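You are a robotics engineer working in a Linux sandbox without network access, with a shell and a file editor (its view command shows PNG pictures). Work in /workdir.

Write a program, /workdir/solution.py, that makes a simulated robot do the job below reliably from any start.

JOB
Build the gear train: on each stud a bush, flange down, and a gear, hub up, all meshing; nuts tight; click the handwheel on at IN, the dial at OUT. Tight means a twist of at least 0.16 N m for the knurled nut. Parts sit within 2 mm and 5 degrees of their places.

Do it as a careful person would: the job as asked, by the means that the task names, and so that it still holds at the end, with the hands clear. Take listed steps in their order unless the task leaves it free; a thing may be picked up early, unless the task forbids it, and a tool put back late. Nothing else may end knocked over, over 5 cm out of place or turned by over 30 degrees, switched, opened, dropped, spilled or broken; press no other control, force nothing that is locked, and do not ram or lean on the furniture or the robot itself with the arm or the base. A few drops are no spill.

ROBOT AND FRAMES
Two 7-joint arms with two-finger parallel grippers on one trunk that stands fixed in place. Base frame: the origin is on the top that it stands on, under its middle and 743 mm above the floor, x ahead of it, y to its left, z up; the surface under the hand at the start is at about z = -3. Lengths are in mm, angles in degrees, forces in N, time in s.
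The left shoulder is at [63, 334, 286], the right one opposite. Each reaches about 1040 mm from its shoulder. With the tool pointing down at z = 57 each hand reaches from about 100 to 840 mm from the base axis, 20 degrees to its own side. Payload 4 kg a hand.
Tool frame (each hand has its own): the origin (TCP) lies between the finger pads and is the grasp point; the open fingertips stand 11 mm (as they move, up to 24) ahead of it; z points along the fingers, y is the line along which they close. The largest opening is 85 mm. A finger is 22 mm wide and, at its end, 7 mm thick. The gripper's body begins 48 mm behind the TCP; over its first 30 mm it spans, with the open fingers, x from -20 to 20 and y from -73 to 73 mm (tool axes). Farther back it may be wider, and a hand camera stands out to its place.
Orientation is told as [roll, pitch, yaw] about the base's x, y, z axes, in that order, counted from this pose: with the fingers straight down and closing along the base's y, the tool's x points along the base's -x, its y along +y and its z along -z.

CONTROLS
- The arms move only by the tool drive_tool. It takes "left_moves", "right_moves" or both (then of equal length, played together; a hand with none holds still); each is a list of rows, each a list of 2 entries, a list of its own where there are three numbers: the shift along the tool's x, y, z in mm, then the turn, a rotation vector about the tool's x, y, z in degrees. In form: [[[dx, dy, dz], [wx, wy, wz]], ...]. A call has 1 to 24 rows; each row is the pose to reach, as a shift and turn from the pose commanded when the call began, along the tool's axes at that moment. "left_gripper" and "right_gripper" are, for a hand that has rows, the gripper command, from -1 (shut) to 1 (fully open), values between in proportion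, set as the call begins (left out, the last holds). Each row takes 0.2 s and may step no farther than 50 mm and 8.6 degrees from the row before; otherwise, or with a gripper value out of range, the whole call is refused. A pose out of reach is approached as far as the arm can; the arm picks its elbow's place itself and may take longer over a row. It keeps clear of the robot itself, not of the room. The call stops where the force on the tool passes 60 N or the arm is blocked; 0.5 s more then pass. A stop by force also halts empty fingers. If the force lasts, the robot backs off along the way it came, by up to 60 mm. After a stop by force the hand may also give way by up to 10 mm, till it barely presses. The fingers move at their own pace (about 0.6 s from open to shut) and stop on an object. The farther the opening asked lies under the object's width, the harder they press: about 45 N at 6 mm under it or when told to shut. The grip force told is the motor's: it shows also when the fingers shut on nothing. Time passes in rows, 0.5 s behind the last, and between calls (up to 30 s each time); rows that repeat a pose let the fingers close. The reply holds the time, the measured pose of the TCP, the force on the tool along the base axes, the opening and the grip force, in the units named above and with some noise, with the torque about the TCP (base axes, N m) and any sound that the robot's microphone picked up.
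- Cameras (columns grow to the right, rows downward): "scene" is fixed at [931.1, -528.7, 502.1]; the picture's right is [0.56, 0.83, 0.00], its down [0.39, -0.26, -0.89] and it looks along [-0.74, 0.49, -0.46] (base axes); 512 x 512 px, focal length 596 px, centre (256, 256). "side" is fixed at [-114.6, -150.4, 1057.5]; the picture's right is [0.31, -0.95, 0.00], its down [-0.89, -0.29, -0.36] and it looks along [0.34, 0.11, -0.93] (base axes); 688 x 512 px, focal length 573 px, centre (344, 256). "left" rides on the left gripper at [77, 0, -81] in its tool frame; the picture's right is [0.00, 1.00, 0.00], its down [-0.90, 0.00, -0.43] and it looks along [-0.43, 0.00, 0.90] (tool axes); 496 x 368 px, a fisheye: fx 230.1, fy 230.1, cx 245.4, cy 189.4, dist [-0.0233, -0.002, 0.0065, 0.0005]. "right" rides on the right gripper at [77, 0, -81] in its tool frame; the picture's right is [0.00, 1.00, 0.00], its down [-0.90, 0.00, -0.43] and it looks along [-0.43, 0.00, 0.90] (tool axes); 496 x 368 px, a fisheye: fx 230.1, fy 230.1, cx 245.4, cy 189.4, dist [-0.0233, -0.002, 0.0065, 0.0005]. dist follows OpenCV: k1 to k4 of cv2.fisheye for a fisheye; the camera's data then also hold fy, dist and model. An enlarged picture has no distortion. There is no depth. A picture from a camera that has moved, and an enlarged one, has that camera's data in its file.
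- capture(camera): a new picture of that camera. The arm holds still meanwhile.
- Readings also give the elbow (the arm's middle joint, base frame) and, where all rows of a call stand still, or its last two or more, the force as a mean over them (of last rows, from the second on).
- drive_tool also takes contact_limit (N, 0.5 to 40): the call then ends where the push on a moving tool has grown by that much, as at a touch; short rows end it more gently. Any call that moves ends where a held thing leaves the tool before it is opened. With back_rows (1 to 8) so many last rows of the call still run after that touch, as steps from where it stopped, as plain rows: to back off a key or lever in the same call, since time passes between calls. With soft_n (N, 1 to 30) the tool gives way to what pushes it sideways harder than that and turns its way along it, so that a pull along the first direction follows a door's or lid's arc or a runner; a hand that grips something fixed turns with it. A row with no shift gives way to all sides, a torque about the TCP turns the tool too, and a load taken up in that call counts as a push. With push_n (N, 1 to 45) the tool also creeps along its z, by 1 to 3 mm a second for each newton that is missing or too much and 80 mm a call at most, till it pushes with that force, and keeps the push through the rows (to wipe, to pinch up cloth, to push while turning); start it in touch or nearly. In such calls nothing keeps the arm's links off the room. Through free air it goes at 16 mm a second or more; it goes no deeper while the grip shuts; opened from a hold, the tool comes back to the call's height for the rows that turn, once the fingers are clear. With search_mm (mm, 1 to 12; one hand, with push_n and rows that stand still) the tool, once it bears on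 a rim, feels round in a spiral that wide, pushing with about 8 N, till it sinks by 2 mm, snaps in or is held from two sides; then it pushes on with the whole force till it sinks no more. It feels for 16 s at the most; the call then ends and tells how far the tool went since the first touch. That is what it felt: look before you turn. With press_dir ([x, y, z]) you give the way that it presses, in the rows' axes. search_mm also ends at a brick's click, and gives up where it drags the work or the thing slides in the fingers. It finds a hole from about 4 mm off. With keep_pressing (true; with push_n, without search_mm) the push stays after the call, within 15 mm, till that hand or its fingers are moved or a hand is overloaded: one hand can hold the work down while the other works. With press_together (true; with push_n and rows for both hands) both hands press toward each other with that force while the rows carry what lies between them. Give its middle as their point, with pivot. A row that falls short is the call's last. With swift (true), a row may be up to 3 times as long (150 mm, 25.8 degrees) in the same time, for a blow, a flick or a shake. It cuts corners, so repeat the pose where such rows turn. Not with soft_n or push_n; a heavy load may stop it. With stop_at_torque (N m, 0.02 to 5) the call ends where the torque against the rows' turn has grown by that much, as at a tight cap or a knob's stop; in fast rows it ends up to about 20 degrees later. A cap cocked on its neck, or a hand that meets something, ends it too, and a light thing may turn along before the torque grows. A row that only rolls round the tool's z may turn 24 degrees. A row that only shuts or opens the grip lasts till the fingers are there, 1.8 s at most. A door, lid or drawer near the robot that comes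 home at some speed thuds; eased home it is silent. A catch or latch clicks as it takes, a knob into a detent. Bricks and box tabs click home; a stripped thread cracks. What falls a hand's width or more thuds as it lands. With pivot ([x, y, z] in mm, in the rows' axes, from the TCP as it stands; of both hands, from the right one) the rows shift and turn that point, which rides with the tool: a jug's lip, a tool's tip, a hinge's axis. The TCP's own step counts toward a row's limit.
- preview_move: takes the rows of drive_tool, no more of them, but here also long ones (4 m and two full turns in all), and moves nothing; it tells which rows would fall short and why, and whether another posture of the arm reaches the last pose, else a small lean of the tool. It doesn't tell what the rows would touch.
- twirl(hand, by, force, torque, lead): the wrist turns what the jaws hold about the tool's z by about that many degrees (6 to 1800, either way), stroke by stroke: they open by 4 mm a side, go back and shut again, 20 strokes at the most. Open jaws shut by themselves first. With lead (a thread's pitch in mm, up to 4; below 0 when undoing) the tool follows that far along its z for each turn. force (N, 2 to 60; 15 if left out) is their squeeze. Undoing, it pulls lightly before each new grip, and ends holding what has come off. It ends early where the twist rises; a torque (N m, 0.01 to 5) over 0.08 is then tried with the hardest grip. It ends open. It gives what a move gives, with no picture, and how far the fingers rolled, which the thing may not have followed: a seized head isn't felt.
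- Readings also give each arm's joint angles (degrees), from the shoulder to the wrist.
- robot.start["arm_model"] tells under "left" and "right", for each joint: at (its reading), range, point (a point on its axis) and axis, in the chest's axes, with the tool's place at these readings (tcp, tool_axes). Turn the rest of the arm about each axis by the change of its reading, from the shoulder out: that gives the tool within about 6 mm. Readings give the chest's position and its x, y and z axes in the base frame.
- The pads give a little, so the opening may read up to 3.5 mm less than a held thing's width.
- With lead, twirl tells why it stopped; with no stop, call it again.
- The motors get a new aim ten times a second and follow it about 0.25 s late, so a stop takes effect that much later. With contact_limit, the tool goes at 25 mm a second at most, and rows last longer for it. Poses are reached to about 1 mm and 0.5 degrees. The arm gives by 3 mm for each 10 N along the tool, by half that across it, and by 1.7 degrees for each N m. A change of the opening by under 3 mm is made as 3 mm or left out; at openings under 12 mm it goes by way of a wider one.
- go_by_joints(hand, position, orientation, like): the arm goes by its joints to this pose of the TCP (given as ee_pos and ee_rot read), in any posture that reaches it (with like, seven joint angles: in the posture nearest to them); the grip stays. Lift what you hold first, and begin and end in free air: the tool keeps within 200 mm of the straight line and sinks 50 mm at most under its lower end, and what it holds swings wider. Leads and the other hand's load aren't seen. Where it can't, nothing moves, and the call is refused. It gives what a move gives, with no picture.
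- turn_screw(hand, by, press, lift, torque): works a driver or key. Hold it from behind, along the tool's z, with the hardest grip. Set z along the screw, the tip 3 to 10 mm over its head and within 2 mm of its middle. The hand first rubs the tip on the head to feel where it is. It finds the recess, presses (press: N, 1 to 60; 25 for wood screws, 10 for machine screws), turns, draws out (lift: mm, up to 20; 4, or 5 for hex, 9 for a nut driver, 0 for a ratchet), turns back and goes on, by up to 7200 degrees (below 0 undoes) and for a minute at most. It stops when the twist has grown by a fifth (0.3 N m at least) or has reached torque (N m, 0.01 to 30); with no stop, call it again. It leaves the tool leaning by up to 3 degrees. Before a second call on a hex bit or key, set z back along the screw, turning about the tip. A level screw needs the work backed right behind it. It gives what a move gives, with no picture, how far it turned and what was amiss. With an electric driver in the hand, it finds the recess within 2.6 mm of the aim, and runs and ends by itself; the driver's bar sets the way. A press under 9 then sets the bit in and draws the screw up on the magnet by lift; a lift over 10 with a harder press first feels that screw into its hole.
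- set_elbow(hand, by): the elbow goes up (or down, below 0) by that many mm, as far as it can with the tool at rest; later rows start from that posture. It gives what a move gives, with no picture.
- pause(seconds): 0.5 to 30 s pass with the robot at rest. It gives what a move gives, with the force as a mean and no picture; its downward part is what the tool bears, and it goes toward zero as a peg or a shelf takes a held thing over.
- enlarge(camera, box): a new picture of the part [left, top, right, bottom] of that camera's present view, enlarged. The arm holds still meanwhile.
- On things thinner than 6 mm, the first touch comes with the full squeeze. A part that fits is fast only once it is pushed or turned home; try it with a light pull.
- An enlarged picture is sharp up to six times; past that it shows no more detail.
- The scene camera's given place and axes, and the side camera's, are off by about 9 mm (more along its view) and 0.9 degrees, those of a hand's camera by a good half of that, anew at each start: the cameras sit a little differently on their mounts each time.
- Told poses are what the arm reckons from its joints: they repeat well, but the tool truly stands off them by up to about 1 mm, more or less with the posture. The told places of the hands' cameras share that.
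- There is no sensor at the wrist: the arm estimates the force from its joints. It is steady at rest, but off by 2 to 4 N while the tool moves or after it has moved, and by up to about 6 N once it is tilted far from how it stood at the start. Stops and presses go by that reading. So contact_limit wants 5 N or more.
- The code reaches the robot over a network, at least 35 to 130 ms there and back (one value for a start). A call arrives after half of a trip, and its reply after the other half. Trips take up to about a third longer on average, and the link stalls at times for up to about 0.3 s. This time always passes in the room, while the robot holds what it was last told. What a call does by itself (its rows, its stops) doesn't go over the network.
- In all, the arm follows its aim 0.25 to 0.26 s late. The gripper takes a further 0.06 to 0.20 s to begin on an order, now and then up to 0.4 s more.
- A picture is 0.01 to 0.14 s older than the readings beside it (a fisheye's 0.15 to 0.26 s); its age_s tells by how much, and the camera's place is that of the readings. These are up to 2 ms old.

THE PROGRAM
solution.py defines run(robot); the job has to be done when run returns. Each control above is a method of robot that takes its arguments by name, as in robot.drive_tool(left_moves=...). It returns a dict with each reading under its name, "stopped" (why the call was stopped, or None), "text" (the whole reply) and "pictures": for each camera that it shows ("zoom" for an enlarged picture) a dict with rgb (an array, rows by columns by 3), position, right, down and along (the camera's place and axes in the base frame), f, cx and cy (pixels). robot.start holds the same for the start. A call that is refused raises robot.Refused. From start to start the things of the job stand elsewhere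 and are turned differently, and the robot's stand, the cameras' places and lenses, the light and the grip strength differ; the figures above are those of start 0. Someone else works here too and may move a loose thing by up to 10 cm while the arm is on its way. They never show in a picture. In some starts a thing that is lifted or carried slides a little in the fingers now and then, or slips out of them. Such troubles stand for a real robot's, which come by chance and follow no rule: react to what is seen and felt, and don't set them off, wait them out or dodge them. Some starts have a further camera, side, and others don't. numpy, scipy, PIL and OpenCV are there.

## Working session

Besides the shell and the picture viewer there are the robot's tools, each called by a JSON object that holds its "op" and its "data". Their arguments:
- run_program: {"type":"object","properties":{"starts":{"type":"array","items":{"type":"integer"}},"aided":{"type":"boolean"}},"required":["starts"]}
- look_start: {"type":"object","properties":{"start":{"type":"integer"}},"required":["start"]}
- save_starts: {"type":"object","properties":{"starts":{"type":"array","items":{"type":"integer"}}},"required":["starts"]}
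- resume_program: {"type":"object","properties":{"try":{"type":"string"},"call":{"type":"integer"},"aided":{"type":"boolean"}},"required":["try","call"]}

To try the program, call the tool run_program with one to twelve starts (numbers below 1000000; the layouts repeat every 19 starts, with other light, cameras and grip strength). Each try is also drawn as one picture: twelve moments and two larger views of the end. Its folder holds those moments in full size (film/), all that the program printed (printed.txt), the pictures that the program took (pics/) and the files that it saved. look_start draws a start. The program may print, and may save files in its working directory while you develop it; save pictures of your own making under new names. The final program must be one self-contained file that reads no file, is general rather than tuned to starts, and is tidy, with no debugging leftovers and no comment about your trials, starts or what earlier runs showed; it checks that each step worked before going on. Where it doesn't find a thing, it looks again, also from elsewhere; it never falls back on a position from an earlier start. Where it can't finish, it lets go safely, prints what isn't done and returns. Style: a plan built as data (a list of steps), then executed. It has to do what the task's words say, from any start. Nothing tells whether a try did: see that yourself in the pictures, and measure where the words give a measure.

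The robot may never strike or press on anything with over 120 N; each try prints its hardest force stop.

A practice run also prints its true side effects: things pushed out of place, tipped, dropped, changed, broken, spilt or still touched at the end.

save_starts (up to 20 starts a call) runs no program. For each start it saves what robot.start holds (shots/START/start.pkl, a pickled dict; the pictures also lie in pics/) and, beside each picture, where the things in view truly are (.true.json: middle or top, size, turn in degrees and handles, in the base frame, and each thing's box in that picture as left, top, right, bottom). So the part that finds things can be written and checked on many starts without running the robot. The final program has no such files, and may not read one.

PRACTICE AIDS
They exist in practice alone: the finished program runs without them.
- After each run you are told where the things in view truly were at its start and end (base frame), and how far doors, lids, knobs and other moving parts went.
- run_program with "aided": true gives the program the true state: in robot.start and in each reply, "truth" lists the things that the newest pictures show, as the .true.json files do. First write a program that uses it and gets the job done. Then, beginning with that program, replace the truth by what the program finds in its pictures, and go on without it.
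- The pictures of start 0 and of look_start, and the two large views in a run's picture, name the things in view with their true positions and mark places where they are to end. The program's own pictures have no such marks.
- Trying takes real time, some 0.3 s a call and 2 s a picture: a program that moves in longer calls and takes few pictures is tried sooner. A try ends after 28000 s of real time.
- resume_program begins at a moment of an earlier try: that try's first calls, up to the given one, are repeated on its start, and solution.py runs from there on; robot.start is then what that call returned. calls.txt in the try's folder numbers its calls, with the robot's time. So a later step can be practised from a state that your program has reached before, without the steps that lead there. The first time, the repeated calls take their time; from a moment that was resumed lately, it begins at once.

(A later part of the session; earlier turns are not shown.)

{"op": "run_program", "data": {"starts": [212,213,214,215,216,217,218,219,220,221,222,223], "aided": false}}

```text
start 212: the program ran to its end; ended at 1685 s after 961 calls; force stops 1, the hardest at 60 N; side effects: none; picture: runs/038_start212/film.png
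truly, at the start (base frame, mm): gear bush middle [293.0, 83.0, 10.0], turned 66.0 degrees; smallest train gear middle [130.0, -393.0, 8.0], turned 123.0 degrees; gear bush middle [153.0, 399.0, 10.0], turned -34.0 degrees; large train gear middle [423.0, -300.0, 8.0], turned 73.0 degrees; gear bush middle [271.0, 301.0, 10.0], turned -34.0 degrees; small train gear middle [-40.0, 98.0, 8.0], turned 115.0 degrees; gear bush middle [370.0, -154.0, 10.0], turned 123.0 degrees; largest train gear middle [179.0, 280.0, 8.0], turned 160.0 degrees; gear bush middle [36.0, 95.0, 10.0], turned 36.0 degrees; medium train gear middle [75.0, -152.0, 8.0], turned 112.0 degrees; knurled nut middle [308.0, 23.0, 6.0], turned 48.0 degrees; knurled nut middle [310.0, 216.0, 6.0], turned -148.0 degrees; knurled nut middle [194.0, -250.0, 6.0], turned 42.0 degrees; handwheel middle [408.0, 172.0, 19.0], turned -108.0 degrees; dial middle [483.0, -108.0, 8.0], turned -155.0 degrees; calculator middle [501.0, -469.0, 8.0], turned -97.0 degrees
truly, at the end (base frame, mm): gear bush middle [162.0, 123.0, 34.0], turned 80.0 degrees; smallest train gear middle [162.0, 123.0, 35.0], turned -33.0 degrees; gear bush middle [172.0, -57.0, 34.0], turned -31.0 degrees; large train gear middle [183.0, 84.0, 35.0], turned 148.0 degrees; gear bush middle [190.0, -3.0, 34.0], turned -35.0 degrees; small train gear middle [161.0, 40.0, 35.0], turned 80.0 degrees; gear bush middle [161.0, 40.0, 34.0], turned 170.0 degrees; largest train gear middle [190.0, -3.0, 35.0], turned 110.0 degrees; gear bush middle [183.0, 84.0, 34.0], turned 28.0 degrees; medium train gear middle [172.0, -57.0, 35.0], turned 44.0 degrees; knurled nut middle [183.0, 83.0, 54.0], turned -12.0 degrees; knurled nut middle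 [161.0, 40.0, 54.0], turned -105.0 degrees; knurled nut middle [190.0, -4.0, 54.0], turned 44.0 degrees; handwheel middle [162.0, 123.0, 61.0], turned 147.0 degrees; dial middle [172.0, -57.0, 50.0], turned 145.0 degrees
gear in mesh on stud 2: the large gear is not in the fingers any more
The nut bears 0.29 N m.
The nut bears 0.35 N m.
The nut bears 0.35 N m.
The gear train is built.

start 213: the program ran to its end; ended at 1464 s after 822 calls; force stops 0; side effects: none; picture: runs/038_start213/film.png
truly, at the start (base frame, mm): gear bush middle [104.0, -71.0, 11.0], turned 124.0 degrees; smallest train gear middle [803.0, 107.0, 9.0], turned -35.0 degrees; gear bush middle [162.0, -105.0, 11.0], turned -139.0 degrees; large train gear middle [677.0, 42.0, 9.0], turned -101.0 degrees; gear bush middle [317.0, -99.0, 11.0], turned 94.0 degrees; small train gear middle [196.0, 11.0, 9.0], turned -32.0 degrees; gear bush middle [750.0, 235.0, 11.0], turned 1.0 degrees; largest train gear middle [312.0, 245.0, 9.0], turned -92.0 degrees; gear bush middle [551.0, -133.0, 11.0], turned -71.0 degrees; medium train gear middle [531.0, 215.0, 9.0], turned -29.0 degrees; knurled nut middle [441.0, 196.0, 7.0], turned 141.0 degrees; knurled nut middle [675.0, 135.0, 7.0], turned -14.0 degrees; knurled nut middle [432.0, -105.0, 7.0], turned 17.0 degrees; handwheel middle [160.0, 157.0, 20.0], turned -60.0 degrees; dial middle [663.0, 264.0, 9.0], turned -81.0 degrees
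truly, at the end (base frame, mm): gear bush middle [462.0, 52.0, 35.0], turned 170.0 degrees; smallest train gear middle [334.0, 30.0, 36.0], turned -41.0 degrees; gear bush middle [416.0, 26.0, 35.0], turned -108.0 degrees; large train gear middle [375.0, 49.0, 36.0], turned -108.0 degrees; gear bush middle [334.0, 30.0, 35.0], turned 113.0 degrees; small train gear middle [417.0, 25.0, 36.0], turned -38.0 degrees; gear bush middle [514.0, 32.0, 35.0], turned -30.0 degrees; largest train gear middle [462.0, 52.0, 36.0], turned -145.0 degrees; gear bush middle [374.0, 50.0, 35.0], turned -41.0 degrees; medium train gear middle [514.0, 31.0, 36.0], turned -44.0 degrees; knurled nut middle [417.0, 26.0, 55.0], turned 154.0 degrees; knurled nut middle [462.0, 52.0, 55.0], turned -58.0 degrees; knurled nut middle [374.0, 49.0, 55.0], turned 33.0 degrees; handwheel middle [334.0, 30.0, 63.0], turned -60.0 degrees; dial middle [514.0, 31.0, 51.0], turned -139.0 degrees
The nut bears 0.25 N m.
The nut bears 0.25 N m.
The nut bears 0.21 N m.
The gear train is built.

start 214: the program ran to its end; ended at 1442 s after 769 calls; force stops 0; side effects: none; picture: runs/038_start214/film.png
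truly, at the start (base frame, mm): gear bush middle [478.0, 594.0, 8.0], turned -12.0 degrees; smallest train gear middle [204.0, 97.0, 6.0], turned 112.0 degrees; gear bush middle [565.0, 355.0, 8.0], turned 32.0 degrees; large train gear middle [197.0, -126.0, 6.0], turned -48.0 degrees; gear bush middle [608.0, 433.0, 8.0], turned 143.0 degrees; small train gear middle [293.0, 501.0, 6.0], turned 133.0 degrees; gear bush middle [117.0, 92.0, 8.0], turned 45.0 degrees; largest train gear middle [301.0, 401.0, 6.0], turned 106.0 degrees; gear bush middle [505.0, -95.0, 8.0], turned 165.0 degrees; medium train gear middle [443.0, -120.0, 6.0], turned 12.0 degrees; knurled nut middle [455.0, 529.0, 3.0], turned 124.0 degrees; knurled nut middle [505.0, -38.0, 3.0], turned 94.0 degrees; knurled nut middle [569.0, 191.0, 3.0], turned 16.0 degrees; handwheel middle [494.0, 448.0, 17.0], turned -38.0 degrees; dial middle [252.0, -255.0, 5.0], turned 74.0 degrees; pen pot middle [663.0, 716.0, 44.0], turned -89.0 degrees
truly, at the end (base frame, mm): gear bush middle [345.0, 84.0, 32.0], turned -86.0 degrees; smallest train gear middle [343.0, 264.0, 33.0], turned 59.0 degrees; gear bush middle [363.0, 223.0, 32.0], turned 3.0 degrees; large train gear middle [363.0, 223.0, 33.0], turned 40.0 degrees; gear bush middle [365.0, 136.0, 32.0], turned 97.0 degrees; small train gear middle [339.0, 181.0, 33.0], turned 63.0 degrees; gear bush middle [343.0, 264.0, 32.0], turned 26.0 degrees; largest train gear middle [366.0, 136.0, 33.0], turned 5.0 degrees; gear bush middle [339.0, 181.0, 32.0], turned -165.0 degrees; medium train gear middle [345.0, 84.0, 33.0], turned -63.0 degrees; knurled nut middle [365.0, 136.0, 52.0], turned 47.0 degrees; knurled nut middle [339.0, 181.0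, 52.0], turned 154.0 degrees; knurled nut middle [362.0, 223.0, 52.0], turned -11.0 degrees; handwheel middle [343.0, 264.0, 59.0], turned -68.0 degrees; dial middle [345.0, 84.0, 47.0], turned 103.0 degrees
The nut bears 0.39 N m.
The nut bears 0.32 N m.
The nut bears 0.33 N m.
The gear train is built.

start 215: the program ran to its end; ended at 1576 s after 876 calls; force stops 0; side effects: none; picture: runs/038_start215/film.png
truly, at the start (base frame, mm): gear bush middle [634.0, 179.0, 11.0], turned -135.0 degrees; smallest train gear middle [172.0, -31.0, 9.0], turned -80.0 degrees; gear bush middle [569.0, -96.0, 11.0], turned -139.0 degrees; large train gear middle [214.0, -173.0, 9.0], turned 166.0 degrees; gear bush middle [219.0, -97.0, 11.0], turned 111.0 degrees; small train gear middle [721.0, 88.0, 9.0], turned 159.0 degrees; gear bush middle [274.0, 109.0, 11.0], turned -48.0 degrees; largest train gear middle [695.0, -241.0, 9.0], turned 89.0 degrees; gear bush middle [-2.0, -148.0, 11.0], turned -5.0 degrees; medium train gear middle [304.0, -151.0, 9.0], turned -158.0 degrees; knurled nut middle [363.0, 127.0, 6.0], turned -90.0 degrees; knurled nut middle [688.0, -86.0, 6.0], turned 166.0 degrees; knurled nut middle [90.0, -65.0, 6.0], turned 132.0 degrees; handwheel middle [420.0, 186.0, 20.0], turned -113.0 degrees; dial middle [200.0, -310.0, 8.0], turned -79.0 degrees
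truly, at the end (base frame, mm): gear bush middle [359.0, -6.0, 34.0], turned -166.0 degrees; smallest train gear middle [484.0, 30.0, 36.0], turned -25.0 degrees; gear bush middle [446.0, 7.0, 34.0], turned -130.0 degrees; large train gear middle [446.0, 7.0, 36.0], turned -135.0 degrees; gear bush middle [401.0, 26.0, 34.0], turned -123.0 degrees; small train gear middle [401.0, 26.0, 36.0], turned 123.0 degrees; gear bush middle [483.0, 31.0, 35.0], turned -72.0 degrees; largest train gear middle [360.0, -5.0, 36.0], turned 135.0 degrees; gear bush middle [304.0, 10.0, 35.0], turned 60.0 degrees; medium train gear middle [305.0, 9.0, 36.0], turned -146.0 degrees; knurled nut middle [445.0, 7.0, 55.0], turned -162.0 degrees; knurled nut middle [401.0, 26.0, 55.0], turned 150.0 degrees; knurled nut middle [359.0, -5.0, 55.0], turned -165.0 degrees; handwheel middle [484.0, 30.0, 62.0], turned -175.0 degrees; dial middle [305.0, 9.0, 50.0], turned -34.0 degrees
The nut bears 0.36 N m.
The nut bears 0.32 N m.
The nut bears 0.34 N m.
The gear train is built.

start 216: the program ran to its end; ended at 1709 s after 939 calls; force stops 0; side effects: none; picture: runs/038_start216/film.png
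truly, at the start (base frame, mm): gear bush middle [176.0, 353.0, 3.0], turned 139.0 degrees; smallest train gear middle [166.0, -113.0, 1.0], turned 27.0 degrees; gear bush middle [109.0, 405.0, 3.0], turned 11.0 degrees; large train gear middle [326.0, 107.0, 1.0], turned 79.0 degrees; gear bush middle [107.0, -61.0, 3.0], turned -95.0 degrees; small train gear middle [-57.0, 325.0, 1.0], turned -117.0 degrees; gear bush middle [60.0, -165.0, 3.0], turned 50.0 degrees; largest train gear middle [404.0, 524.0, 1.0], turned -128.0 degrees; gear bush middle [259.0, 71.0, 3.0], turned 37.0 degrees; medium train gear middle [264.0, -137.0, 1.0], turned 136.0 degrees; knurled nut middle [404.0, 282.0, -2.0], turned 124.0 degrees; knurled nut middle [177.0, 413.0, -2.0], turned -87.0 degrees; knurled nut middle [351.0, -58.0, -2.0], turned -19.0 degrees; handwheel middle [273.0, 326.0, 12.0], turned -55.0 degrees; dial middle [-10.0, -137.0, 0.0], turned -75.0 degrees; calculator middle [408.0, -426.0, 0.0], turned -106.0 degrees
truly, at the end (base frame, mm): gear bush middle [154.0, 130.0, 27.0], turned 125.0 degrees; smallest train gear middle [167.0, 211.0, 28.0], turned 44.0 degrees; gear bush middle [175.0, 82.0, 27.0], turned 43.0 degrees; large train gear middle [182.0, 170.0, 28.0], turned 129.0 degrees; gear bush middle [182.0, 169.0, 27.0], turned -94.0 degrees; small train gear middle [154.0, 130.0, 28.0], turned 175.0 degrees; gear bush middle [148.0, 32.0, 27.0], turned 54.0 degrees; largest train gear middle [175.0, 82.0, 28.0], turned 139.0 degrees; gear bush middle [167.0, 211.0, 27.0], turned 50.0 degrees; medium train gear middle [149.0, 32.0, 28.0], turned -167.0 degrees; knurled nut middle [153.0, 130.0, 47.0], turned -159.0 degrees; knurled nut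 middle [175.0, 82.0, 47.0], turned -80.0 degrees; knurled nut middle [182.0, 169.0, 47.0], turned 68.0 degrees; handwheel middle [167.0, 211.0, 54.0], turned -10.0 degrees; dial middle [149.0, 32.0, 42.0], turned -1.0 degrees
gear in mesh on stud 4: the largest gear is not in the fingers any more
The nut bears 0.30 N m.
The nut bears 0.34 N m.
The nut bears 0.33 N m.
The gear train is built.

start 217: the program ran to its end; ended at 2477 s after 1244 calls; force stops 0; side effects: none; picture: runs/038_start217/film.png
truly, at the start (base frame, mm): gear bush middle [1.0, 164.0, 12.0], turned 176.0 degrees; smallest train gear middle [381.0, 198.0, 10.0], turned -72.0 degrees; gear bush middle [-183.0, -57.0, 12.0], turned 67.0 degrees; large train gear middle [459.0, -216.0, 10.0], turned -90.0 degrees; gear bush middle [273.0, -108.0, 12.0], turned 48.0 degrees; small train gear middle [-63.0, 267.0, 10.0], turned 157.0 degrees; gear bush middle [524.0, 50.0, 12.0], turned -167.0 degrees; largest train gear middle [18.0, -149.0, 10.0], turned -69.0 degrees; gear bush middle [443.0, 186.0, 12.0], turned -20.0 degrees; medium train gear middle [449.0, 65.0, 10.0], turned 92.0 degrees; knurled nut middle [116.0, 212.0, 7.0], turned 82.0 degrees; knurled nut middle [409.0, -98.0, 7.0], turned 60.0 degrees; knurled nut middle [396.0, -223.0, 7.0], turned 100.0 degrees; handwheel middle [208.0, 263.0, 21.0], turned -57.0 degrees; dial middle [261.0, 169.0, 9.0], turned 17.0 degrees
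truly, at the end (base frame, mm): gear bush middle [173.0, 43.0, 36.0], turned 161.0 degrees; smallest train gear middle [131.0, 26.0, 37.0], turned -145.0 degrees; gear bush middle [311.0, 17.0, 36.0], turned 10.0 degrees; large train gear middle [173.0, 44.0, 37.0], turned -105.0 degrees; gear bush middle [131.0, 26.0, 36.0], turned 97.0 degrees; small train gear middle [214.0, 17.0, 37.0], turned 145.0 degrees; gear bush middle [260.0, 41.0, 36.0], turned -130.0 degrees; largest train gear middle [260.0, 41.0, 37.0], turned 50.0 degrees; gear bush middle [213.0, 16.0, 36.0], turned 0.0 degrees; medium train gear middle [312.0, 17.0, 37.0], turned 65.0 degrees; knurled nut middle [173.0, 43.0, 56.0], turned 85.0 degrees; knurled nut middle [213.0, 17.0, 56.0], turned 33.0 degrees; knurled nut middle [260.0, 41.0, 56.0], turned 73.0 degrees; handwheel middle [131.0, 26.0, 63.0], turned -72.0 degrees; dial middle [312.0, 17.0, 51.0], turned 2.0 degrees
bush on stud 1: the bush is not between the fingers
gear in mesh on stud 1: the smallest gear is not in the fingers any more
gear in mesh on stud 2: the large gear is not in the fingers any more
gear in mesh on stud 4: the largest gear is not in the fingers any more
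gear in mesh on stud 5: the medium gear is not in the fingers any more
The nut bears 0.32 N m.
The nut bears 0.33 N m.
The nut bears 0.35 N m.
The gear train is built.

start 218: the program ran to its end; ended at 1618 s after 852 calls; force stops 0; side effects: none; picture: runs/038_start218/film.png
truly, at the start (base frame, mm): gear bush middle [36.0, -202.0, 8.0], turned 55.0 degrees; smallest train gear middle [208.0, -239.0, 6.0], turned 176.0 degrees; gear bush middle [466.0, 73.0, 8.0], turned 19.0 degrees; large train gear middle [323.0, -410.0, 6.0], turned 60.0 degrees; gear bush middle [502.0, -222.0, 8.0], turned 150.0 degrees; small train gear middle [132.0, -180.0, 6.0], turned 129.0 degrees; gear bush middle [607.0, -241.0, 8.0], turned 75.0 degrees; largest train gear middle [196.0, 161.0, 6.0], turned 0.0 degrees; gear bush middle [316.0, -264.0, 8.0], turned 96.0 degrees; medium train gear middle [451.0, -326.0, 6.0], turned -146.0 degrees; knurled nut middle [420.0, -6.0, 4.0], turned 20.0 degrees; knurled nut middle [142.0, -16.0, 4.0], turned 137.0 degrees; knurled nut middle [457.0, -124.0, 4.0], turned 170.0 degrees; handwheel middle [2.0, 212.0, 17.0], turned 55.0 degrees; dial middle [510.0, -70.0, 6.0], turned -112.0 degrees
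truly, at the end (base frame, mm): gear bush middle [349.0, -145.0, 32.0], turned 101.0 degrees; smallest train gear middle [247.0, -67.0, 33.0], turned -164.0 degrees; gear bush middle [298.0, -130.0, 32.0], turned 37.0 degrees; large train gear middle [288.0, -82.0, 33.0], turned 93.0 degrees; gear bush middle [288.0, -83.0, 32.0], turned -164.0 degrees; small train gear middle [299.0, -130.0, 33.0], turned -109.0 degrees; gear bush middle [369.0, -199.0, 32.0], turned 89.0 degrees; largest train gear middle [349.0, -145.0, 33.0], turned -65.0 degrees; gear bush middle [247.0, -66.0, 32.0], turned 100.0 degrees; medium train gear middle [369.0, -198.0, 33.0], turned -142.0 degrees; knurled nut middle [299.0, -130.0, 52.0], turned -22.0 degrees; knurled nut middle [349.0, -146.0, 52.0], turned 139.0 degrees; knurled nut middle [288.0, -83.0, 52.0], turned 157.0 degrees; handwheel middle [247.0, -67.0, 59.0], turned 10.0 degrees; dial middle [369.0, -198.0, 48.0], turned -115.0 degrees
The nut bears 0.28 N m.
The nut bears 0.23 N m.
The nut bears 0.29 N m.
The gear train is built.

start 219: the program ran to its end; ended at 4303 s after 2268 calls; force stops 0; side effects: none; picture: runs/038_start219/film.png
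truly, at the start (base frame, mm): gear bush middle [541.0, 364.0, 4.0], turned 74.0 degrees; smallest train gear middle [244.0, -157.0, 2.0], turned -9.0 degrees; gear bush middle [558.0, 118.0, 4.0], turned 56.0 degrees; large train gear middle [62.0, -179.0, 2.0], turned -88.0 degrees; gear bush middle [544.0, 302.0, 4.0], turned -119.0 degrees; small train gear middle [367.0, 417.0, 2.0], turned 176.0 degrees; gear bush middle [135.0, 95.0, 4.0], turned 48.0 degrees; largest train gear middle [634.0, 523.0, 2.0], turned 4.0 degrees; gear bush middle [495.0, 146.0, 4.0], turned 23.0 degrees; medium train gear middle [222.0, 252.0, 2.0], turned -32.0 degrees; knurled nut middle [405.0, -76.0, 0.0], turned -168.0 degrees; knurled nut middle [387.0, -122.0, 0.0], turned -10.0 degrees; knurled nut middle [204.0, 185.0, 0.0], turned 115.0 degrees; handwheel middle [621.0, 82.0, 13.0], turned 29.0 degrees; dial middle [293.0, -111.0, 2.0], turned 41.0 degrees
truly, at the end (base frame, mm): gear bush middle [300.0, 88.0, 28.0], turned 15.0 degrees; smallest train gear middle [411.0, 229.0, 29.0], turned 58.0 degrees; gear bush middle [401.0, 186.0, 28.0], turned 58.0 degrees; large train gear middle [401.0, 186.0, 29.0], turned 3.0 degrees; gear bush middle [349.0, 116.0, 28.0], turned -164.0 degrees; small train gear middle [357.0, 168.0, 29.0], turned 114.0 degrees; gear bush middle [356.0, 168.0, 28.0], turned 114.0 degrees; largest train gear middle [349.0, 116.0, 29.0], turned -34.0 degrees; gear bush middle [411.0, 229.0, 28.0], turned 84.0 degrees; medium train gear middle [300.0, 88.0, 29.0], turned -73.0 degrees; knurled nut middle [405.0, -76.0, 0.0], turned -168.0 degrees; knurled nut middle [387.0, -122.0, 0.0], turned -10.0 degrees; knurled nut middle [204.0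, 185.0, 0.0], turned 115.0 degrees; handwheel middle [621.0, 82.0, 13.0], turned 29.0 degrees; dial middle [293.0, -111.0, 2.0], turned 41.0 degrees
bush on stud 1: the bush is not where it was
bush on stud 1: the bush is not where it was
bush on stud 3: the bush is not home yet
bush on stud 3: the bush is not where it was
bush on stud 3: the bush does not go over stud 3
gear in mesh on stud 5: the medium gear is not where it was
gear in mesh on stud 5: no medium gear is to be seen
Not done: gear in mesh on stud 5; nut tight on stud 2; nut tight on stud 3; nut tight on stud 4; handwheel clicked on at IN; dial clicked on at OUT

start 220: the program ran to its end; ended at 5280 s after 2388 calls; force stops 0; side effects: none; picture: runs/038_start220/film.png
truly, at the start (base frame, mm): gear bush middle [224.0, -59.0, 6.0], turned -66.0 degrees; smallest train gear middle [546.0, -139.0, 4.0], turned -15.0 degrees; gear bush middle [227.0, 184.0, 6.0], turned -107.0 degrees; large train gear middle [446.0, -190.0, 4.0], turned -127.0 degrees; gear bush middle [371.0, 120.0, 6.0], turned -35.0 degrees; small train gear middle [105.0, -16.0, 4.0], turned 109.0 degrees; gear bush middle [642.0, -208.0, 6.0], turned 97.0 degrees; largest train gear middle [43.0, -112.0, 4.0], turned 112.0 degrees; gear bush middle [395.0, -88.0, 6.0], turned 13.0 degrees; medium train gear middle [588.0, 292.0, 4.0], turned -116.0 degrees; knurled nut middle [88.0, 81.0, 2.0], turned 170.0 degrees; knurled nut middle [518.0, 143.0, 2.0], turned 175.0 degrees; knurled nut middle [571.0, 99.0, 2.0], turned -146.0 degrees; handwheel middle [94.0, 180.0, 15.0], turned -85.0 degrees; dial middle [629.0, 107.0, 4.0], turned 166.0 degrees
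truly, at the end (base frame, mm): gear bush middle [388.0, 1.0, 30.0], turned -80.0 degrees; smallest train gear middle [306.0, 7.0, 31.0], turned -2.0 degrees; gear bush middle [434.0, 26.0, 30.0], turned -142.0 degrees; large train gear middle [346.0, 25.0, 31.0], turned -98.0 degrees; gear bush middle [346.0, 25.0, 30.0], turned -55.0 degrees; small train gear middle [388.0, 1.0, 31.0], turned -123.0 degrees; gear bush middle [486.0, 5.0, 30.0], turned 104.0 degrees; largest train gear middle [434.0, 26.0, 31.0], turned 162.0 degrees; gear bush middle [306.0, 7.0, 30.0], turned 19.0 degrees; medium train gear middle [486.0, 5.0, 31.0], turned 177.0 degrees; knurled nut middle [91.0, -281.0, 5.0], turned 10.0 degrees; knurled nut middle [346.0, 25.0, 50.0], turned 159.0 degrees; knurled nut middle [388.0, 1.0, 50.0], turned 170.0 degrees; handwheel middle [94.0, 180.0, 15.0], turned -85.0 degrees; dial middle [629.0, 107.0, 4.0], turned 166.0 degrees; pen pot middle [-141.0, 335.0, 43.0], turned -1.0 degrees
bush on stud 3: the bush is not between the fingers
bush on stud 5: the bush is not in the fingers any more
gear in mesh on stud 3: the small gear is not in the fingers any more
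The nut bears 0.32 N m.
The nut bears 0.34 N m.
nut tight on stud 4: the nut is not in the fingers any more
nut tight on stud 4: the nut is not in the fingers any more
nut tight on stud 4: no nut is to be seen
Not done: nut tight on stud 4; handwheel clicked on at IN; dial clicked on at OUT

start 221: the program ran to its end; ended at 1612 s after 850 calls; force stops 0; side effects: none; picture: runs/038_start221/film.png
truly, at the start (base frame, mm): gear bush middle [44.0, 194.0, 11.0], turned -7.0 degrees; smallest train gear middle [430.0, -461.0, 9.0], turned 78.0 degrees; gear bush middle [120.0, 165.0, 11.0], turned -120.0 degrees; large train gear middle [452.0, -348.0, 9.0], turned 128.0 degrees; gear bush middle [227.0, 150.0, 11.0], turned -166.0 degrees; small train gear middle [103.0, 93.0, 9.0], turned -147.0 degrees; gear bush middle [555.0, -287.0, 11.0], turned -178.0 degrees; largest train gear middle [256.0, 270.0, 9.0], turned 116.0 degrees; gear bush middle [595.0, -86.0, 11.0], turned -147.0 degrees; medium train gear middle [415.0, -37.0, 9.0], turned 123.0 degrees; knurled nut middle [248.0, 67.0, 7.0], turned -66.0 degrees; knurled nut middle [92.0, -71.0, 7.0], turned 80.0 degrees; knurled nut middle [496.0, -256.0, 7.0], turned 103.0 degrees; handwheel middle [11.0, -167.0, 20.0], turned -33.0 degrees; dial middle [514.0, -98.0, 9.0], turned -140.0 degrees
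truly, at the end (base frame, mm): gear bush middle [348.0, -198.0, 35.0], turned -99.0 degrees; smallest train gear middle [228.0, -65.0, 36.0], turned -149.0 degrees; gear bush middle [329.0, -146.0, 35.0], turned 165.0 degrees; large train gear middle [269.0, -82.0, 36.0], turned -175.0 degrees; gear bush middle [228.0, -66.0, 35.0], turned -170.0 degrees; small train gear middle [279.0, -130.0, 36.0], turned -149.0 degrees; gear bush middle [278.0, -130.0, 35.0], turned -132.0 degrees; largest train gear middle [329.0, -145.0, 36.0], turned 127.0 degrees; gear bush middle [268.0, -82.0, 35.0], turned -102.0 degrees; medium train gear middle [348.0, -198.0, 36.0], turned 111.0 degrees; knurled nut middle [268.0, -83.0, 55.0], turned -80.0 degrees; knurled nut middle [279.0, -130.0, 55.0], turned 96.0 degrees; knurled nut middle [329.0, -146.0, 55.0], turned 119.0 degrees; handwheel middle [228.0, -65.0, 63.0], turned -18.0 degrees; dial middle [348.0, -198.0, 51.0], turned -170.0 degrees
gear in mesh on stud 1: the smallest gear is not between the fingers
The nut bears 0.31 N m.
The nut bears 0.35 N m.
The nut bears 0.34 N m.
The gear train is built.

start 222: the program ran to its end; ended at 1527 s after 839 calls; force stops 0; side effects: none; picture: runs/038_start222/film.png
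truly, at the start (base frame, mm): gear bush middle [458.0, 228.0, 8.0], turned -97.0 degrees; smallest train gear middle [200.0, 63.0, 6.0], turned 79.0 degrees; gear bush middle [254.0, 324.0, 8.0], turned 165.0 degrees; large train gear middle [461.0, -100.0, 6.0], turned -155.0 degrees; gear bush middle [396.0, 531.0, 8.0], turned -73.0 degrees; small train gear middle [240.0, 171.0, 6.0], turned -65.0 degrees; gear bush middle [580.0, -164.0, 8.0], turned -78.0 degrees; largest train gear middle [372.0, 399.0, 6.0], turned 173.0 degrees; gear bush middle [287.0, -153.0, 8.0], turned -9.0 degrees; medium train gear middle [134.0, -135.0, 6.0], turned 134.0 degrees; knurled nut middle [335.0, 469.0, 3.0], turned -19.0 degrees; knurled nut middle [566.0, 155.0, 3.0], turned -132.0 degrees; knurled nut middle [275.0, -49.0, 3.0], turned -108.0 degrees; handwheel middle [587.0, 404.0, 17.0], turned 162.0 degrees; dial middle [516.0, 52.0, 5.0], turned 87.0 degrees; calculator middle [667.0, -366.0, 5.0], turned -98.0 degrees
truly, at the end (base frame, mm): gear bush middle [343.0, 233.0, 32.0], turned -93.0 degrees; smallest train gear middle [343.0, 234.0, 33.0], turned 69.0 degrees; gear bush middle [363.0, 194.0, 32.0], turned 147.0 degrees; large train gear middle [363.0, 194.0, 33.0], turned -146.0 degrees; gear bush middle [348.0, 53.0, 32.0], turned -148.0 degrees; small train gear middle [340.0, 151.0, 33.0], turned 22.0 degrees; gear bush middle [368.0, 107.0, 32.0], turned -33.0 degrees; largest train gear middle [368.0, 106.0, 33.0], turned 99.0 degrees; gear bush middle [340.0, 151.0, 32.0], turned 41.0 degrees; medium train gear middle [348.0, 53.0, 33.0], turned -111.0 degrees; knurled nut middle [368.0, 107.0, 52.0], turned -94.0 degrees; knurled nut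 middle [340.0, 151.0, 52.0], turned -159.0 degrees; knurled nut middle [363.0, 194.0, 52.0], turned -80.0 degrees; handwheel middle [343.0, 234.0, 59.0], turned 132.0 degrees; dial middle [348.0, 53.0, 48.0], turned 72.0 degrees
The nut bears 0.32 N m.
The nut bears 0.30 N m.
The nut bears 0.32 N m.
The gear train is built.

start 223: the program ran to its end; ended at 1966 s after 1067 calls; force stops 0; side effects: none; picture: runs/038_start223/film.png
truly, at the start (base frame, mm): gear bush middle [83.0, 192.0, 5.0], turned -73.0 degrees; smallest train gear middle [308.0, -234.0, 4.0], turned -137.0 degrees; gear bush middle [523.0, 291.0, 5.0], turned -124.0 degrees; large train gear middle [152.0, -64.0, 4.0], turned 41.0 degrees; gear bush middle [304.0, 461.0, 5.0], turned 39.0 degrees; small train gear middle [515.0, 193.0, 4.0], turned -79.0 degrees; gear bush middle [546.0, -137.0, 5.0], turned 89.0 degrees; largest train gear middle [382.0, 425.0, 4.0], turned -4.0 degrees; gear bush middle [382.0, -116.0, 5.0], turned -76.0 degrees; medium train gear middle [557.0, -43.0, 4.0], turned -98.0 degrees; knurled nut middle [486.0, -123.0, 1.0], turned 119.0 degrees; knurled nut middle [437.0, -74.0, 1.0], turned 79.0 degrees; knurled nut middle [368.0, -54.0, 1.0], turned 17.0 degrees; handwheel middle [184.0, 369.0, 15.0], turned -17.0 degrees; dial middle [268.0, -151.0, 3.0], turned 29.0 degrees; calculator middle [630.0, -376.0, 3.0], turned -97.0 degrees
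truly, at the end (base frame, mm): gear bush middle [293.0, 216.0, 29.0], turned -95.0 degrees; smallest train gear middle [293.0, 216.0, 31.0], turned -115.0 degrees; gear bush middle [292.0, 134.0, 29.0], turned -174.0 degrees; large train gear middle [314.0, 177.0, 31.0], turned 78.0 degrees; gear bush middle [321.0, 90.0, 29.0], turned -34.0 degrees; small train gear middle [292.0, 134.0, 31.0], turned -42.0 degrees; gear bush middle [303.0, 37.0, 29.0], turned 106.0 degrees; largest train gear middle [321.0, 90.0, 31.0], turned -93.0 degrees; gear bush middle [314.0, 177.0, 29.0], turned -73.0 degrees; medium train gear middle [303.0, 37.0, 31.0], turned -49.0 degrees; knurled nut middle [321.0, 90.0, 50.0], turned 152.0 degrees; knurled nut middle [292.0, 134.0, 50.0], turned 63.0 degrees; knurled nut middle [314.0, 177.0, 50.0], turned 19.0 degrees; handwheel middle [293.0, 216.0, 57.0], turned -48.0 degrees; dial middle [303.0, 37.0, 45.0], turned 59.0 degrees
bush on stud 1: the bush is not in the fingers any more
bush on stud 1: the bush is not in the fingers any more
bush on stud 5: the bush is not in the fingers any more
gear in mesh on stud 3: the small gear is not in the fingers any more
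The nut bears 0.35 N m.
The nut bears 0.31 N m.
nut tight on stud 4: the nut is not in the fingers any more
The nut bears 0.24 N m.
The gear train is built.
```

```bash
cd /workdir; cat src/h_see.py; ls runs/038_start219/pics | wc -l; ls runs/038_start219/pics | head -12; ls runs/038_start220/pics | wc -l
```

```text
# ---------------------------------------------------------------- looking

def find_board(cell):
    """Finds the board, and with it the bench, in the pictures of all cameras."""
    grid, yaws = level_grid([350, 0, PLATE_HEIGHT - 5], 500, 5), np.arange(0.0, 360, 5)
    votes = 0
    for camera in cell.robot.start["pictures"]:
        view = View(cell.robot.capture(camera=camera)["pictures"][camera])
        scores = board_scores(view, grid, view.shows(grid) & ~cell.hidden(view, grid), yaws).clip(0)
        weight = 0.1 if view.lens is None else 0.5
        votes = votes + ndimage.maximum_filter(scores, (1, 5, 5)) ** 2 + weight * scores ** 2
    best = peak(votes)
    if votes[best] < 0.9:
        for hand in cell.hands:
            hand.glide(hand.aim[0] + [-30, 0, 60], turn([0, 12, 0]) @ hand.aim[1])
        raise Trouble("the board is not in sight")
    cell.middle, cell.yaw = grid[best[1:]] - PLATE_HEIGHT * UP, yaws[best[0]]


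def view_poses(hand, target, yaws, leans, distances):
    """Tool poses that put the target in the middle of the hand's picture."""
    axes = tool_axes(yaws, leans)
    return target - apply(axes, hand.eye[0] + distances[:, None] * hand.eye[1][:, 2]), axes


def variety(turns):
    """How much a set of tool orientations differs, in its three main directions."""
    offsets = np.vstack(turns - np.mean(turns, 0))
    return np.linalg.eigvalsh(offsets.T @ offsets)


def face_board(cell, hand, earlier, distance, aside):
    """Looks at the board: first from above, then from where it differs most from earlier looks."""
    yaws, leans, distances = combinations(np.arange(0, 360, 30), [0, 25, 50], [190, 240, 320])
    places, axes = view_poses(hand, cell.middle + 55 * UP + aside * heading(cell.yaw),
                              cell.yaw + yaws, leans, distances)
    costs = np.abs(distances - distance) / 2
    if earlier:
        costs -= [150 * np.log(variety(earlier + [one]) + 0.03) @ [1, 0.3, 0.3] for one in axes]
    else:
        costs += 2 * np.abs(leans - 25) + 80 * np.abs(heading(yaws)[:, 0])
    row = cell.middle + 55 * UP + np.linspace(-100, 100, 9)[:, None] * heading(cell.yaw)
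    ways = cell.ways(hand, places[:, None], axes, costs)
    for way in ways:
        lens = hand.outlook(way.places[0], way.axes[0])
        way.cost += 15 * cell.hidden(lens, row, hand, way.postures[0], 7).sum()
    return cell.enter(ways, "look at the board").axes[0]


def square_up(cell, view):
    """Corrects the board's place by a picture from above."""
    grid, yaws = level_grid(cell.middle + PLATE_HEIGHT * UP, 220, 2), cell.yaw + np.arange(-6, 6.5, 0.5)
    scores = board_scores(view, grid, view.shows(grid), yaws)
    best = peak(scores)
    if scores[best] < 0.5:
        raise Trouble("the board does not show from above")
    cell.middle, cell.yaw = grid[best[1:]] - PLATE_HEIGHT * UP, yaws[best[0]]


def rough_studs(cell, view):
    """The studs' feet, from the brightest spots of steel on the plate."""
    grid = level_grid(cell.middle + (PLATE_HEIGHT + 30) * UP, 130, 1)
    rgb, local = view.colours(grid), cell.on_bench(grid)
    steel = np.log(rgb[..., 0] + rgb[..., 2] + 20)
    spots = ndimage.gaussian_filter(steel, 2) - ndimage.gaussian_filter(steel, 6)
    spots *= (np.abs(local[..., 0]) < 108) & (np.abs(local[..., 1] - 10) < 33)
    tops = []
    for _ in STUDS:
        tops.append(grid[peak(spots)])
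        spots[apart(grid, tops[-1]) < 26] = 0
    return np.array(sorted(tops, key=lambda top: cell.on_bench(top)[0])) - 30 * UP


def adjust(sightings, feet):
    """The camera mount and stud feet that fit all sightings, and how far each sighting is off."""
    def unpack(values):
        return np.c_[values[7:].reshape(-1, 2), np.full(len(feet), values[6])]

    def misses(values):
        tops = unpack(values) + [stud.height * UP for stud in STUDS]
        return np.array([(view.remount(values[:6]).pixels(tops[k]) - pixel) / scale
                         for k, view, pixel, scale in sightings])

    start = np.r_[np.zeros(6), feet[0, 2], feet[:, :2].ravel()]
    spread = np.r_[[4] * 3, [0.4] * 3, 6, [20] * 2 * len(feet)]
    values = least_squares(lambda v: np.r_[misses(v).ravel() / 0.25, (v - start) / spread],
                           start, loss="soft_l1", f_scale=2).x
    return values[:6], unpack(values), np.linalg.norm(misses(values), axis=1)


def measure_studs(cell, side):
    """Sights the studs from several sides, which also tells how the camera sits on its mount."""
    hand, sightings, sides = cell.hands[side], [], []
    for stance in ((320, 0), (190, 0), (190, -70), (240, 70), (190, -70), (190, 70), (190, 0)):
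        sides.append(face_board(cell, hand, sides, *stance))
        if len(sides) == 1:
            overview = hand.close_up(cell.middle + PLATE_HEIGHT * UP, 170)
            square_up(cell, overview)
            known = cell.other(hand).studs
            feet = rough_studs(cell, overview) if known is None else known
        reach = 14 if len(sightings) < 8 else 7
        for k, (stud, foot) in enumerate(zip(STUDS, feet)):
            top, lens = foot + stud.height * UP, hand.outlook(*hand.pose())
            if not lens.shows(top, 20) or cell.hidden(lens, top, margin=5):
                continue
            view = hand.close_up(top, 25)
            foot, score = match(view, stud, foot, reach)
            foot, _, share = refine(view, stud, foot)
            if score > 0.4 and share > 0.45:
                sightings.append((k, view, view.pixels(foot + stud.height * UP), magnification(view, top)))
        if sightings:
            hand.mount, feet, misses = adjust(sightings, feet)
    good = [sighting for sighting, miss in zip(sightings, misses) if miss < 1] if sightings else []
    if np.bincount([k for k, *_ in good], minlength=len(STUDS)).min() < 3 or variety(sides)[0] < 0.15:
        hand.mount = np.zeros(6)
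        raise Trouble("the studs were not seen well enough")
    hand.mount, hand.studs, misses = adjust(good, feet)
    cell.middle[2] = hand.studs[0, 2] - PLATE_HEIGHT
    square_up(cell, overview.remount(hand.mount))
    note("calibrated", variety(sides), hand.name, hand.mount, hand.studs.ravel(), apart(hand.studs[1:], hand.studs[:-1]), len(sightings), len(good), misses.mean(), misses.max())


def choose_gears(cell):
    """Gears mesh where the studs stand apart by the sum of the pitch radii and a little play."""
    studs = np.mean([hand.studs for hand in cell.hands], 0)
    spans = apart(studs[1:], studs[:-1]) - 0.6

    def misfit(train):
        return np.abs([a.teeth + b.teeth for a, b in itertools.pairwise(train)] - spans).max()

    cell.train = min(itertools.permutations(GEARS), key=misfit)
    if misfit(cell.train) > 1.5:
        raise Trouble("no order of the gears fits the studs")


def open_bench(cell, points):
    """Which points lie over the bench top where a loose part can be."""
    local = np.abs(cell.on_bench(points))[..., :2]
    taken = (local < PLINTH_HALF + 7).all(-1) | (local < (170, 16)).all(-1)
    for solid in (TRUNK[0], *TRUNK[-2:]):
        taken |= solid.distance(points * [1, 1, 0]) < 8
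    return (local < BENCH_HALF - 12).all(-1) & ~taken


def blemishes(cell, view):
    """A grid over the bench, and how much each point stands out from the bare top (-1: unseen)."""
    grid = level_grid(np.r_[view.place[:2], cell.middle[2] + 10], 520, 2.5)
    seen = view.shows(grid, 8) & open_bench(cell, grid) & (unit(view.place - grid)[..., 2] > 0.62)
    seen[seen] = ~cell.hidden(view, grid[seen], margin=9)
    if not seen.any():
        return grid, np.full(seen.shape, -1.0)
    rgb = view.colours(grid)
    marks = np.dstack([np.log(rgb.sum(-1) + 30) / 0.3, tint(rgb, 0, 1) / 0.05, tint(rgb, 1, 2) / 0.06])
    coarse = np.where(seen[..., None], marks, np.nan)[::6, ::6]
    patches = np.lib.stride_tricks.sliding_window_view(
        np.pad(coarse, ((5, 5), (5, 5), (0, 0)), constant_values=np.nan), (11, 11), (0, 1))
    bare = np.ma.median(np.ma.masked_invalid(patches.reshape(coarse.shape + (-1,))), -1)
    bare = np.where(np.ma.getmaskarray(bare), np.median(marks[seen], 0), bare.data)
    odd = marks - cv2.resize(np.float32(bare), seen.shape)
    odd = np.minimum(np.linalg.norm(odd, axis=-1), 3) * seen
    return grid, np.where(seen, ndimage.gaussian_filter(odd, 2), -1)


def vantage(cell, spots, weights, height):
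    """Takes a camera to where it looks down on the most of the spots; tells which those are."""
    count, ways = 150, []
    for hand in cell.hands:
        targets = spots[cell.rng.choice(len(spots), count, p=weights / weights.sum())]
        targets = targets + cell.rng.normal(0, height / 6, (count, 3)) * [1, 1, 0]
        places, axes = view_poses(hand, targets, cell.rng.uniform(-180, 180, count),
                                  cell.rng.uniform(0, 35, count), cell.rng.uniform(0.8, 1.1, count) * height)
        ways += cell.ways(hand, places[:, None], axes, cell.rng.uniform(0, 60, count))

    def covered(hand, place, axes, q):
        lens = hand.outlook(place, axes)
        return (lens.shows(spots, 25) & (unit(lens.place - spots)[:, 2] > 0.7)
                & ~cell.hidden(lens, spots, hand, q, 14))

    for way in ways:
        share = weights[covered(way.hand, way.places[0], way.axes[0], way.postures[0])].sum() / weights.sum()
        way.cost = way.cost / 4 - 400 * share
    hand = cell.enter(ways, "look over the bench").hand
    return hand, covered(hand, *hand.pose(), None)


def overlook(cell, around, spread, height):
    """Yields hands that look over the bench, from one place after another, while parts are missing."""
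    spots = level_grid(cell.middle + 10 * UP, 760, 20).reshape(-1, 3)
    spots = spots[open_bench(cell, spots)]
    weights = 1 / (1 + (apart(spots, around) / spread) ** 6)
    for _ in range(14):
        if missing(cell):
            hand, covered = vantage(cell, spots, weights, height)
            weights[covered] *= 0.02
            yield hand


def missing(cell):
    shapes = list(KIT)
    for part in cell.parts + [hand.load for hand in cell.hands if hand.load]:
        if part.shape in shapes:
            shapes.remove(part.shape)
    return shapes


def toothing(view, shape, foot):
    """How strongly teeth show where this gear would have the far half of its rim."""
    angles = bearing(foot - view.place) + np.linspace(-90, 90, 6 * shape.teeth, endpoint=False)
    rim = np.log(view.colours(foot + 8.3 * UP + (shape.teeth - 1) * heading(angles)) + 25)
    rim -= ndimage.uniform_filter1d(rim, 12, axis=0)
    beat = np.exp(1j * shape.teeth * np.radians(angles))[:, None]
    return np.median(np.linalg.norm(ndimage.uniform_filter1d(rim * beat, 24, axis=0), axis=1))


def find_mark(view, shape, foot):
    """The direction of a gear's tooth or of the handwheel's knob."""
    if shape is HANDWHEEL:
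        return unit(best_foot(view, KNOB, foot + KNOB_CIRCLE * heading(np.arange(360)), blur=0.6)[0] - foot)
    if not shape.teeth:
        return np.zeros(3)
    angles = np.linspace(0, 360, 24 * shape.teeth, endpoint=False)
    tips = np.log(view.colours(foot + 9 * UP + (shape.teeth + 0.8) * heading(angles)) + 25)
    edges = np.linalg.norm(np.roll(tips, 1, 0) - np.roll(tips, -1, 0), axis=1)
    edges /= ndimage.uniform_filter1d(edges, 48, mode="wrap") + 0.03
    return heading(np.angle(edges @ np.exp(1j * shape.teeth * np.radians(angles)), deg=True) / shape.teeth)


def recognise(view, place, reach):
    """The shape that best fits a part standing near the place: its foot, score and share."""
    kinds = [BUSH, GEARS[0], NUT, HANDWHEEL, DIAL]
    fits = [match(view, shape, place, reach) for shape in kinds]
    shape, (foot, score) = max(zip(kinds, fits), key=lambda pair: pair[1][1])
    foot, _, share = refine(view, shape, foot)
    if shape.teeth:
        shape = max(GEARS, key=lambda gear: toothing(view, gear, foot))
    note("recognise", shape.name, foot, np.array([f[1] for f in fits]), share); keep("cand", view, place=place, foot=foot)
    return shape, foot, score, share


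def odd_spots(cell, hand):
    """Yields the places where the hand's camera shows something unknown; forgets parts that are gone."""
    grid, odd = blemishes(cell, hand.look())
    for part in list(cell.parts):
        there = odd[apart(grid, part.foot) < part.shape.radius + 16]
        if len(there) and 0 <= there.min() and there.max() < 0.6:
            cell.parts.remove(part)
    for _ in range(25):
        for part in cell.parts:
            odd[apart(grid, part.foot) < part.shape.radius + 16] = 0
        if odd.max() < 0.9:
            return
        place, known = grid[peak(odd)], len(cell.parts)
        yield place
        odd[apart(grid, place) < (14 if len(cell.parts) > known else 30)] = 0


def spot_parts(cell, hand):
    """Notes the upright parts that the hand's camera shows. Too many of a kind are all doubted."""
    for place in odd_spots(cell, hand):
        shape, foot, score, share = recognise(hand.close_up(place, 70), place - 10 * UP, 24)
        if (score > 0.5 and score + share > 1.05 and open_bench(cell, foot)
                and all(apart(foot, part.foot) > 15 for part in cell.parts)):
            cell.parts.append(Part(shape, foot))
    shapes = [part.shape for part in cell.parts]
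    cell.parts = [part for part in cell.parts
                  if part.stud is not None or shapes.count(part.shape) <= KIT.count(part.shape)]


def survey(cell, height=450):
    """Looks over the bench till the whole kit is accounted for."""
    for hand in overlook(cell, cell.middle, 350, height):
        spot_parts(cell, hand)


def walk_round(cell, place):
    """Close views of a place, from sides as far apart as the arms allow."""
    views, sights = [], [-0.9 * UP]
    yaws, leans, distances = combinations(np.arange(0, 360, 20), [-25, -10, 10, 25, 45, 60], [230, 320])
    for _ in range(4):
        ways = []
        for hand in cell.hands:
            places, axes = view_poses(hand, place, yaws, leans, distances)
            rays = place - axes @ hand.eye[1][:, 2] * np.arange(30, 300, 20)[:, None, None]
            room = np.min([solid.distance(rays) for solid in TRUNK + [cell.board()]], (0, 1))
            costs = (900 * np.max(axes @ hand.eye[1][:, 2] @ np.transpose(sights), 1)
                     + 50 * (12 - room).clip(0) + cell.rng.uniform(0, 40, len(yaws)))
            for way in cell.ways(hand, places[:, None], axes, costs):
                lens = hand.outlook(way.places[0], way.axes[0])
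                way.cost += 600 * cell.hidden(lens, place, hand, way.postures[0], 8)
                ways.append(way)
        with contextlib.suppress(Trouble):
            views.append(cell.enter(ways, "look from the side").hand.close_up(place, 80))
            sights.append(unit(place - views[-1].place))
    return views


def identify(cell, views, place, reach):
    """The missing part that fits the views best, lying in any way about a place; and its score."""
    place = np.r_[place[:2], cell.middle[2] + 32]
    things = [cell.bench_solid([0, 0, 0], np.r_[PLATE_HALF, PLATE_HEIGHT]),
              cell.bench_solid([0, 0, 0], np.r_[PLINTH_HALF, PLATE_HEIGHT] - [3, 3, 8]),
              Solid((0, 0, 20), (46, 46, 30), 46), *TRUNK[-2:]]
    for part in cell.parts:
        if apart(part.foot, place) < reach + 90:
            things += part.solids()

    def clearance(points):
        return np.min([points[..., 2] - cell.middle[2]] + [solid.distance(points) for solid in things], 0)

    score, middle, axis, shape = max((fit_anyhow(views, shape, place, reach, clearance) + (shape,)
                                      for shape in set(missing(cell))), key=itemgetter(0))
    note("examine" if len(views) > 1 else "   spot", place, shape.name, score, middle, axis, true_at(middle)); [keep(f"round{k}", v, place=place, name=shape.name, middle=middle, axis=axis, parts=[_part(p) for p in cell.parts], bench=cell.middle[2]) for k, v in enumerate(views) if len(views) > 1]
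    axis = np.rint(axis) if abs(axis[2]) > 0.98 else axis
    part = Part(shape, middle - shape.middle * axis, axis)
    for floor in cell.middle[2] + np.array([0, PLATE_HEIGHT]):
        if abs(part.bottom() - floor) < 3.5:
            part.foot[2] += floor - part.bottom()
    return part, score


def hunt(cell, lost, spread):
    """Looks for a part that went missing: where something of its colour shows on the bench, on
    the board, and beside the other parts."""
    suspects = [(40, cell.middle + x * heading(cell.yaw) + 35 * UP) for x in (-105, -35, 35, 105)]
    suspects += [(120, np.r_[part.foot[:2], cell.middle[2] + 12])
                 for part in cell.parts + [lost] if open_bench(cell, part.foot)]
    examined = []
    for hand in overlook(cell, lost.foot, spread, 330):
        for place in odd_spots(cell, hand):
            if all(apart(place, old) > 12 or cost > 100 for cost, old in suspects):
                score = identify(cell, [hand.close_up(place, 80)], place, 0)[1]
                suspects.append((np.interp(score, [0, 0.5, 1], [500, 0, -100]), place))
        costs = [cost + 75 * apart(place, lost.foot) / spread
                 + 250 * sum(apart(place, old) < 45 for old in examined) for cost, place in suspects]
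        examined.append(suspects[np.argmin(costs)][1])
        part, score = identify(cell, walk_round(cell, examined[-1]), examined[-1], 48)
        if 0.18 < score < 0.45 and apart(part.middle(), examined[-1]) > 25:
            part, score = identify(cell, walk_round(cell, part.middle()), part.middle(), 0)
        if score > 0.28 + apart(part.foot, lost.foot) / 5000:
            cell.parts.append(part)
            if part.shape is lost.shape:
                part.stud = lost.stud if part.upright() and apart(part.foot, lost.foot) < 4 else None
                return

1680
000_left.json
000_left.png
000_right.json
000_right.png
000_scene.json
000_scene.png
000_side.json
000_side.png
001_scene.json
001_scene.png
002_right.json
002_right.png
1720
```

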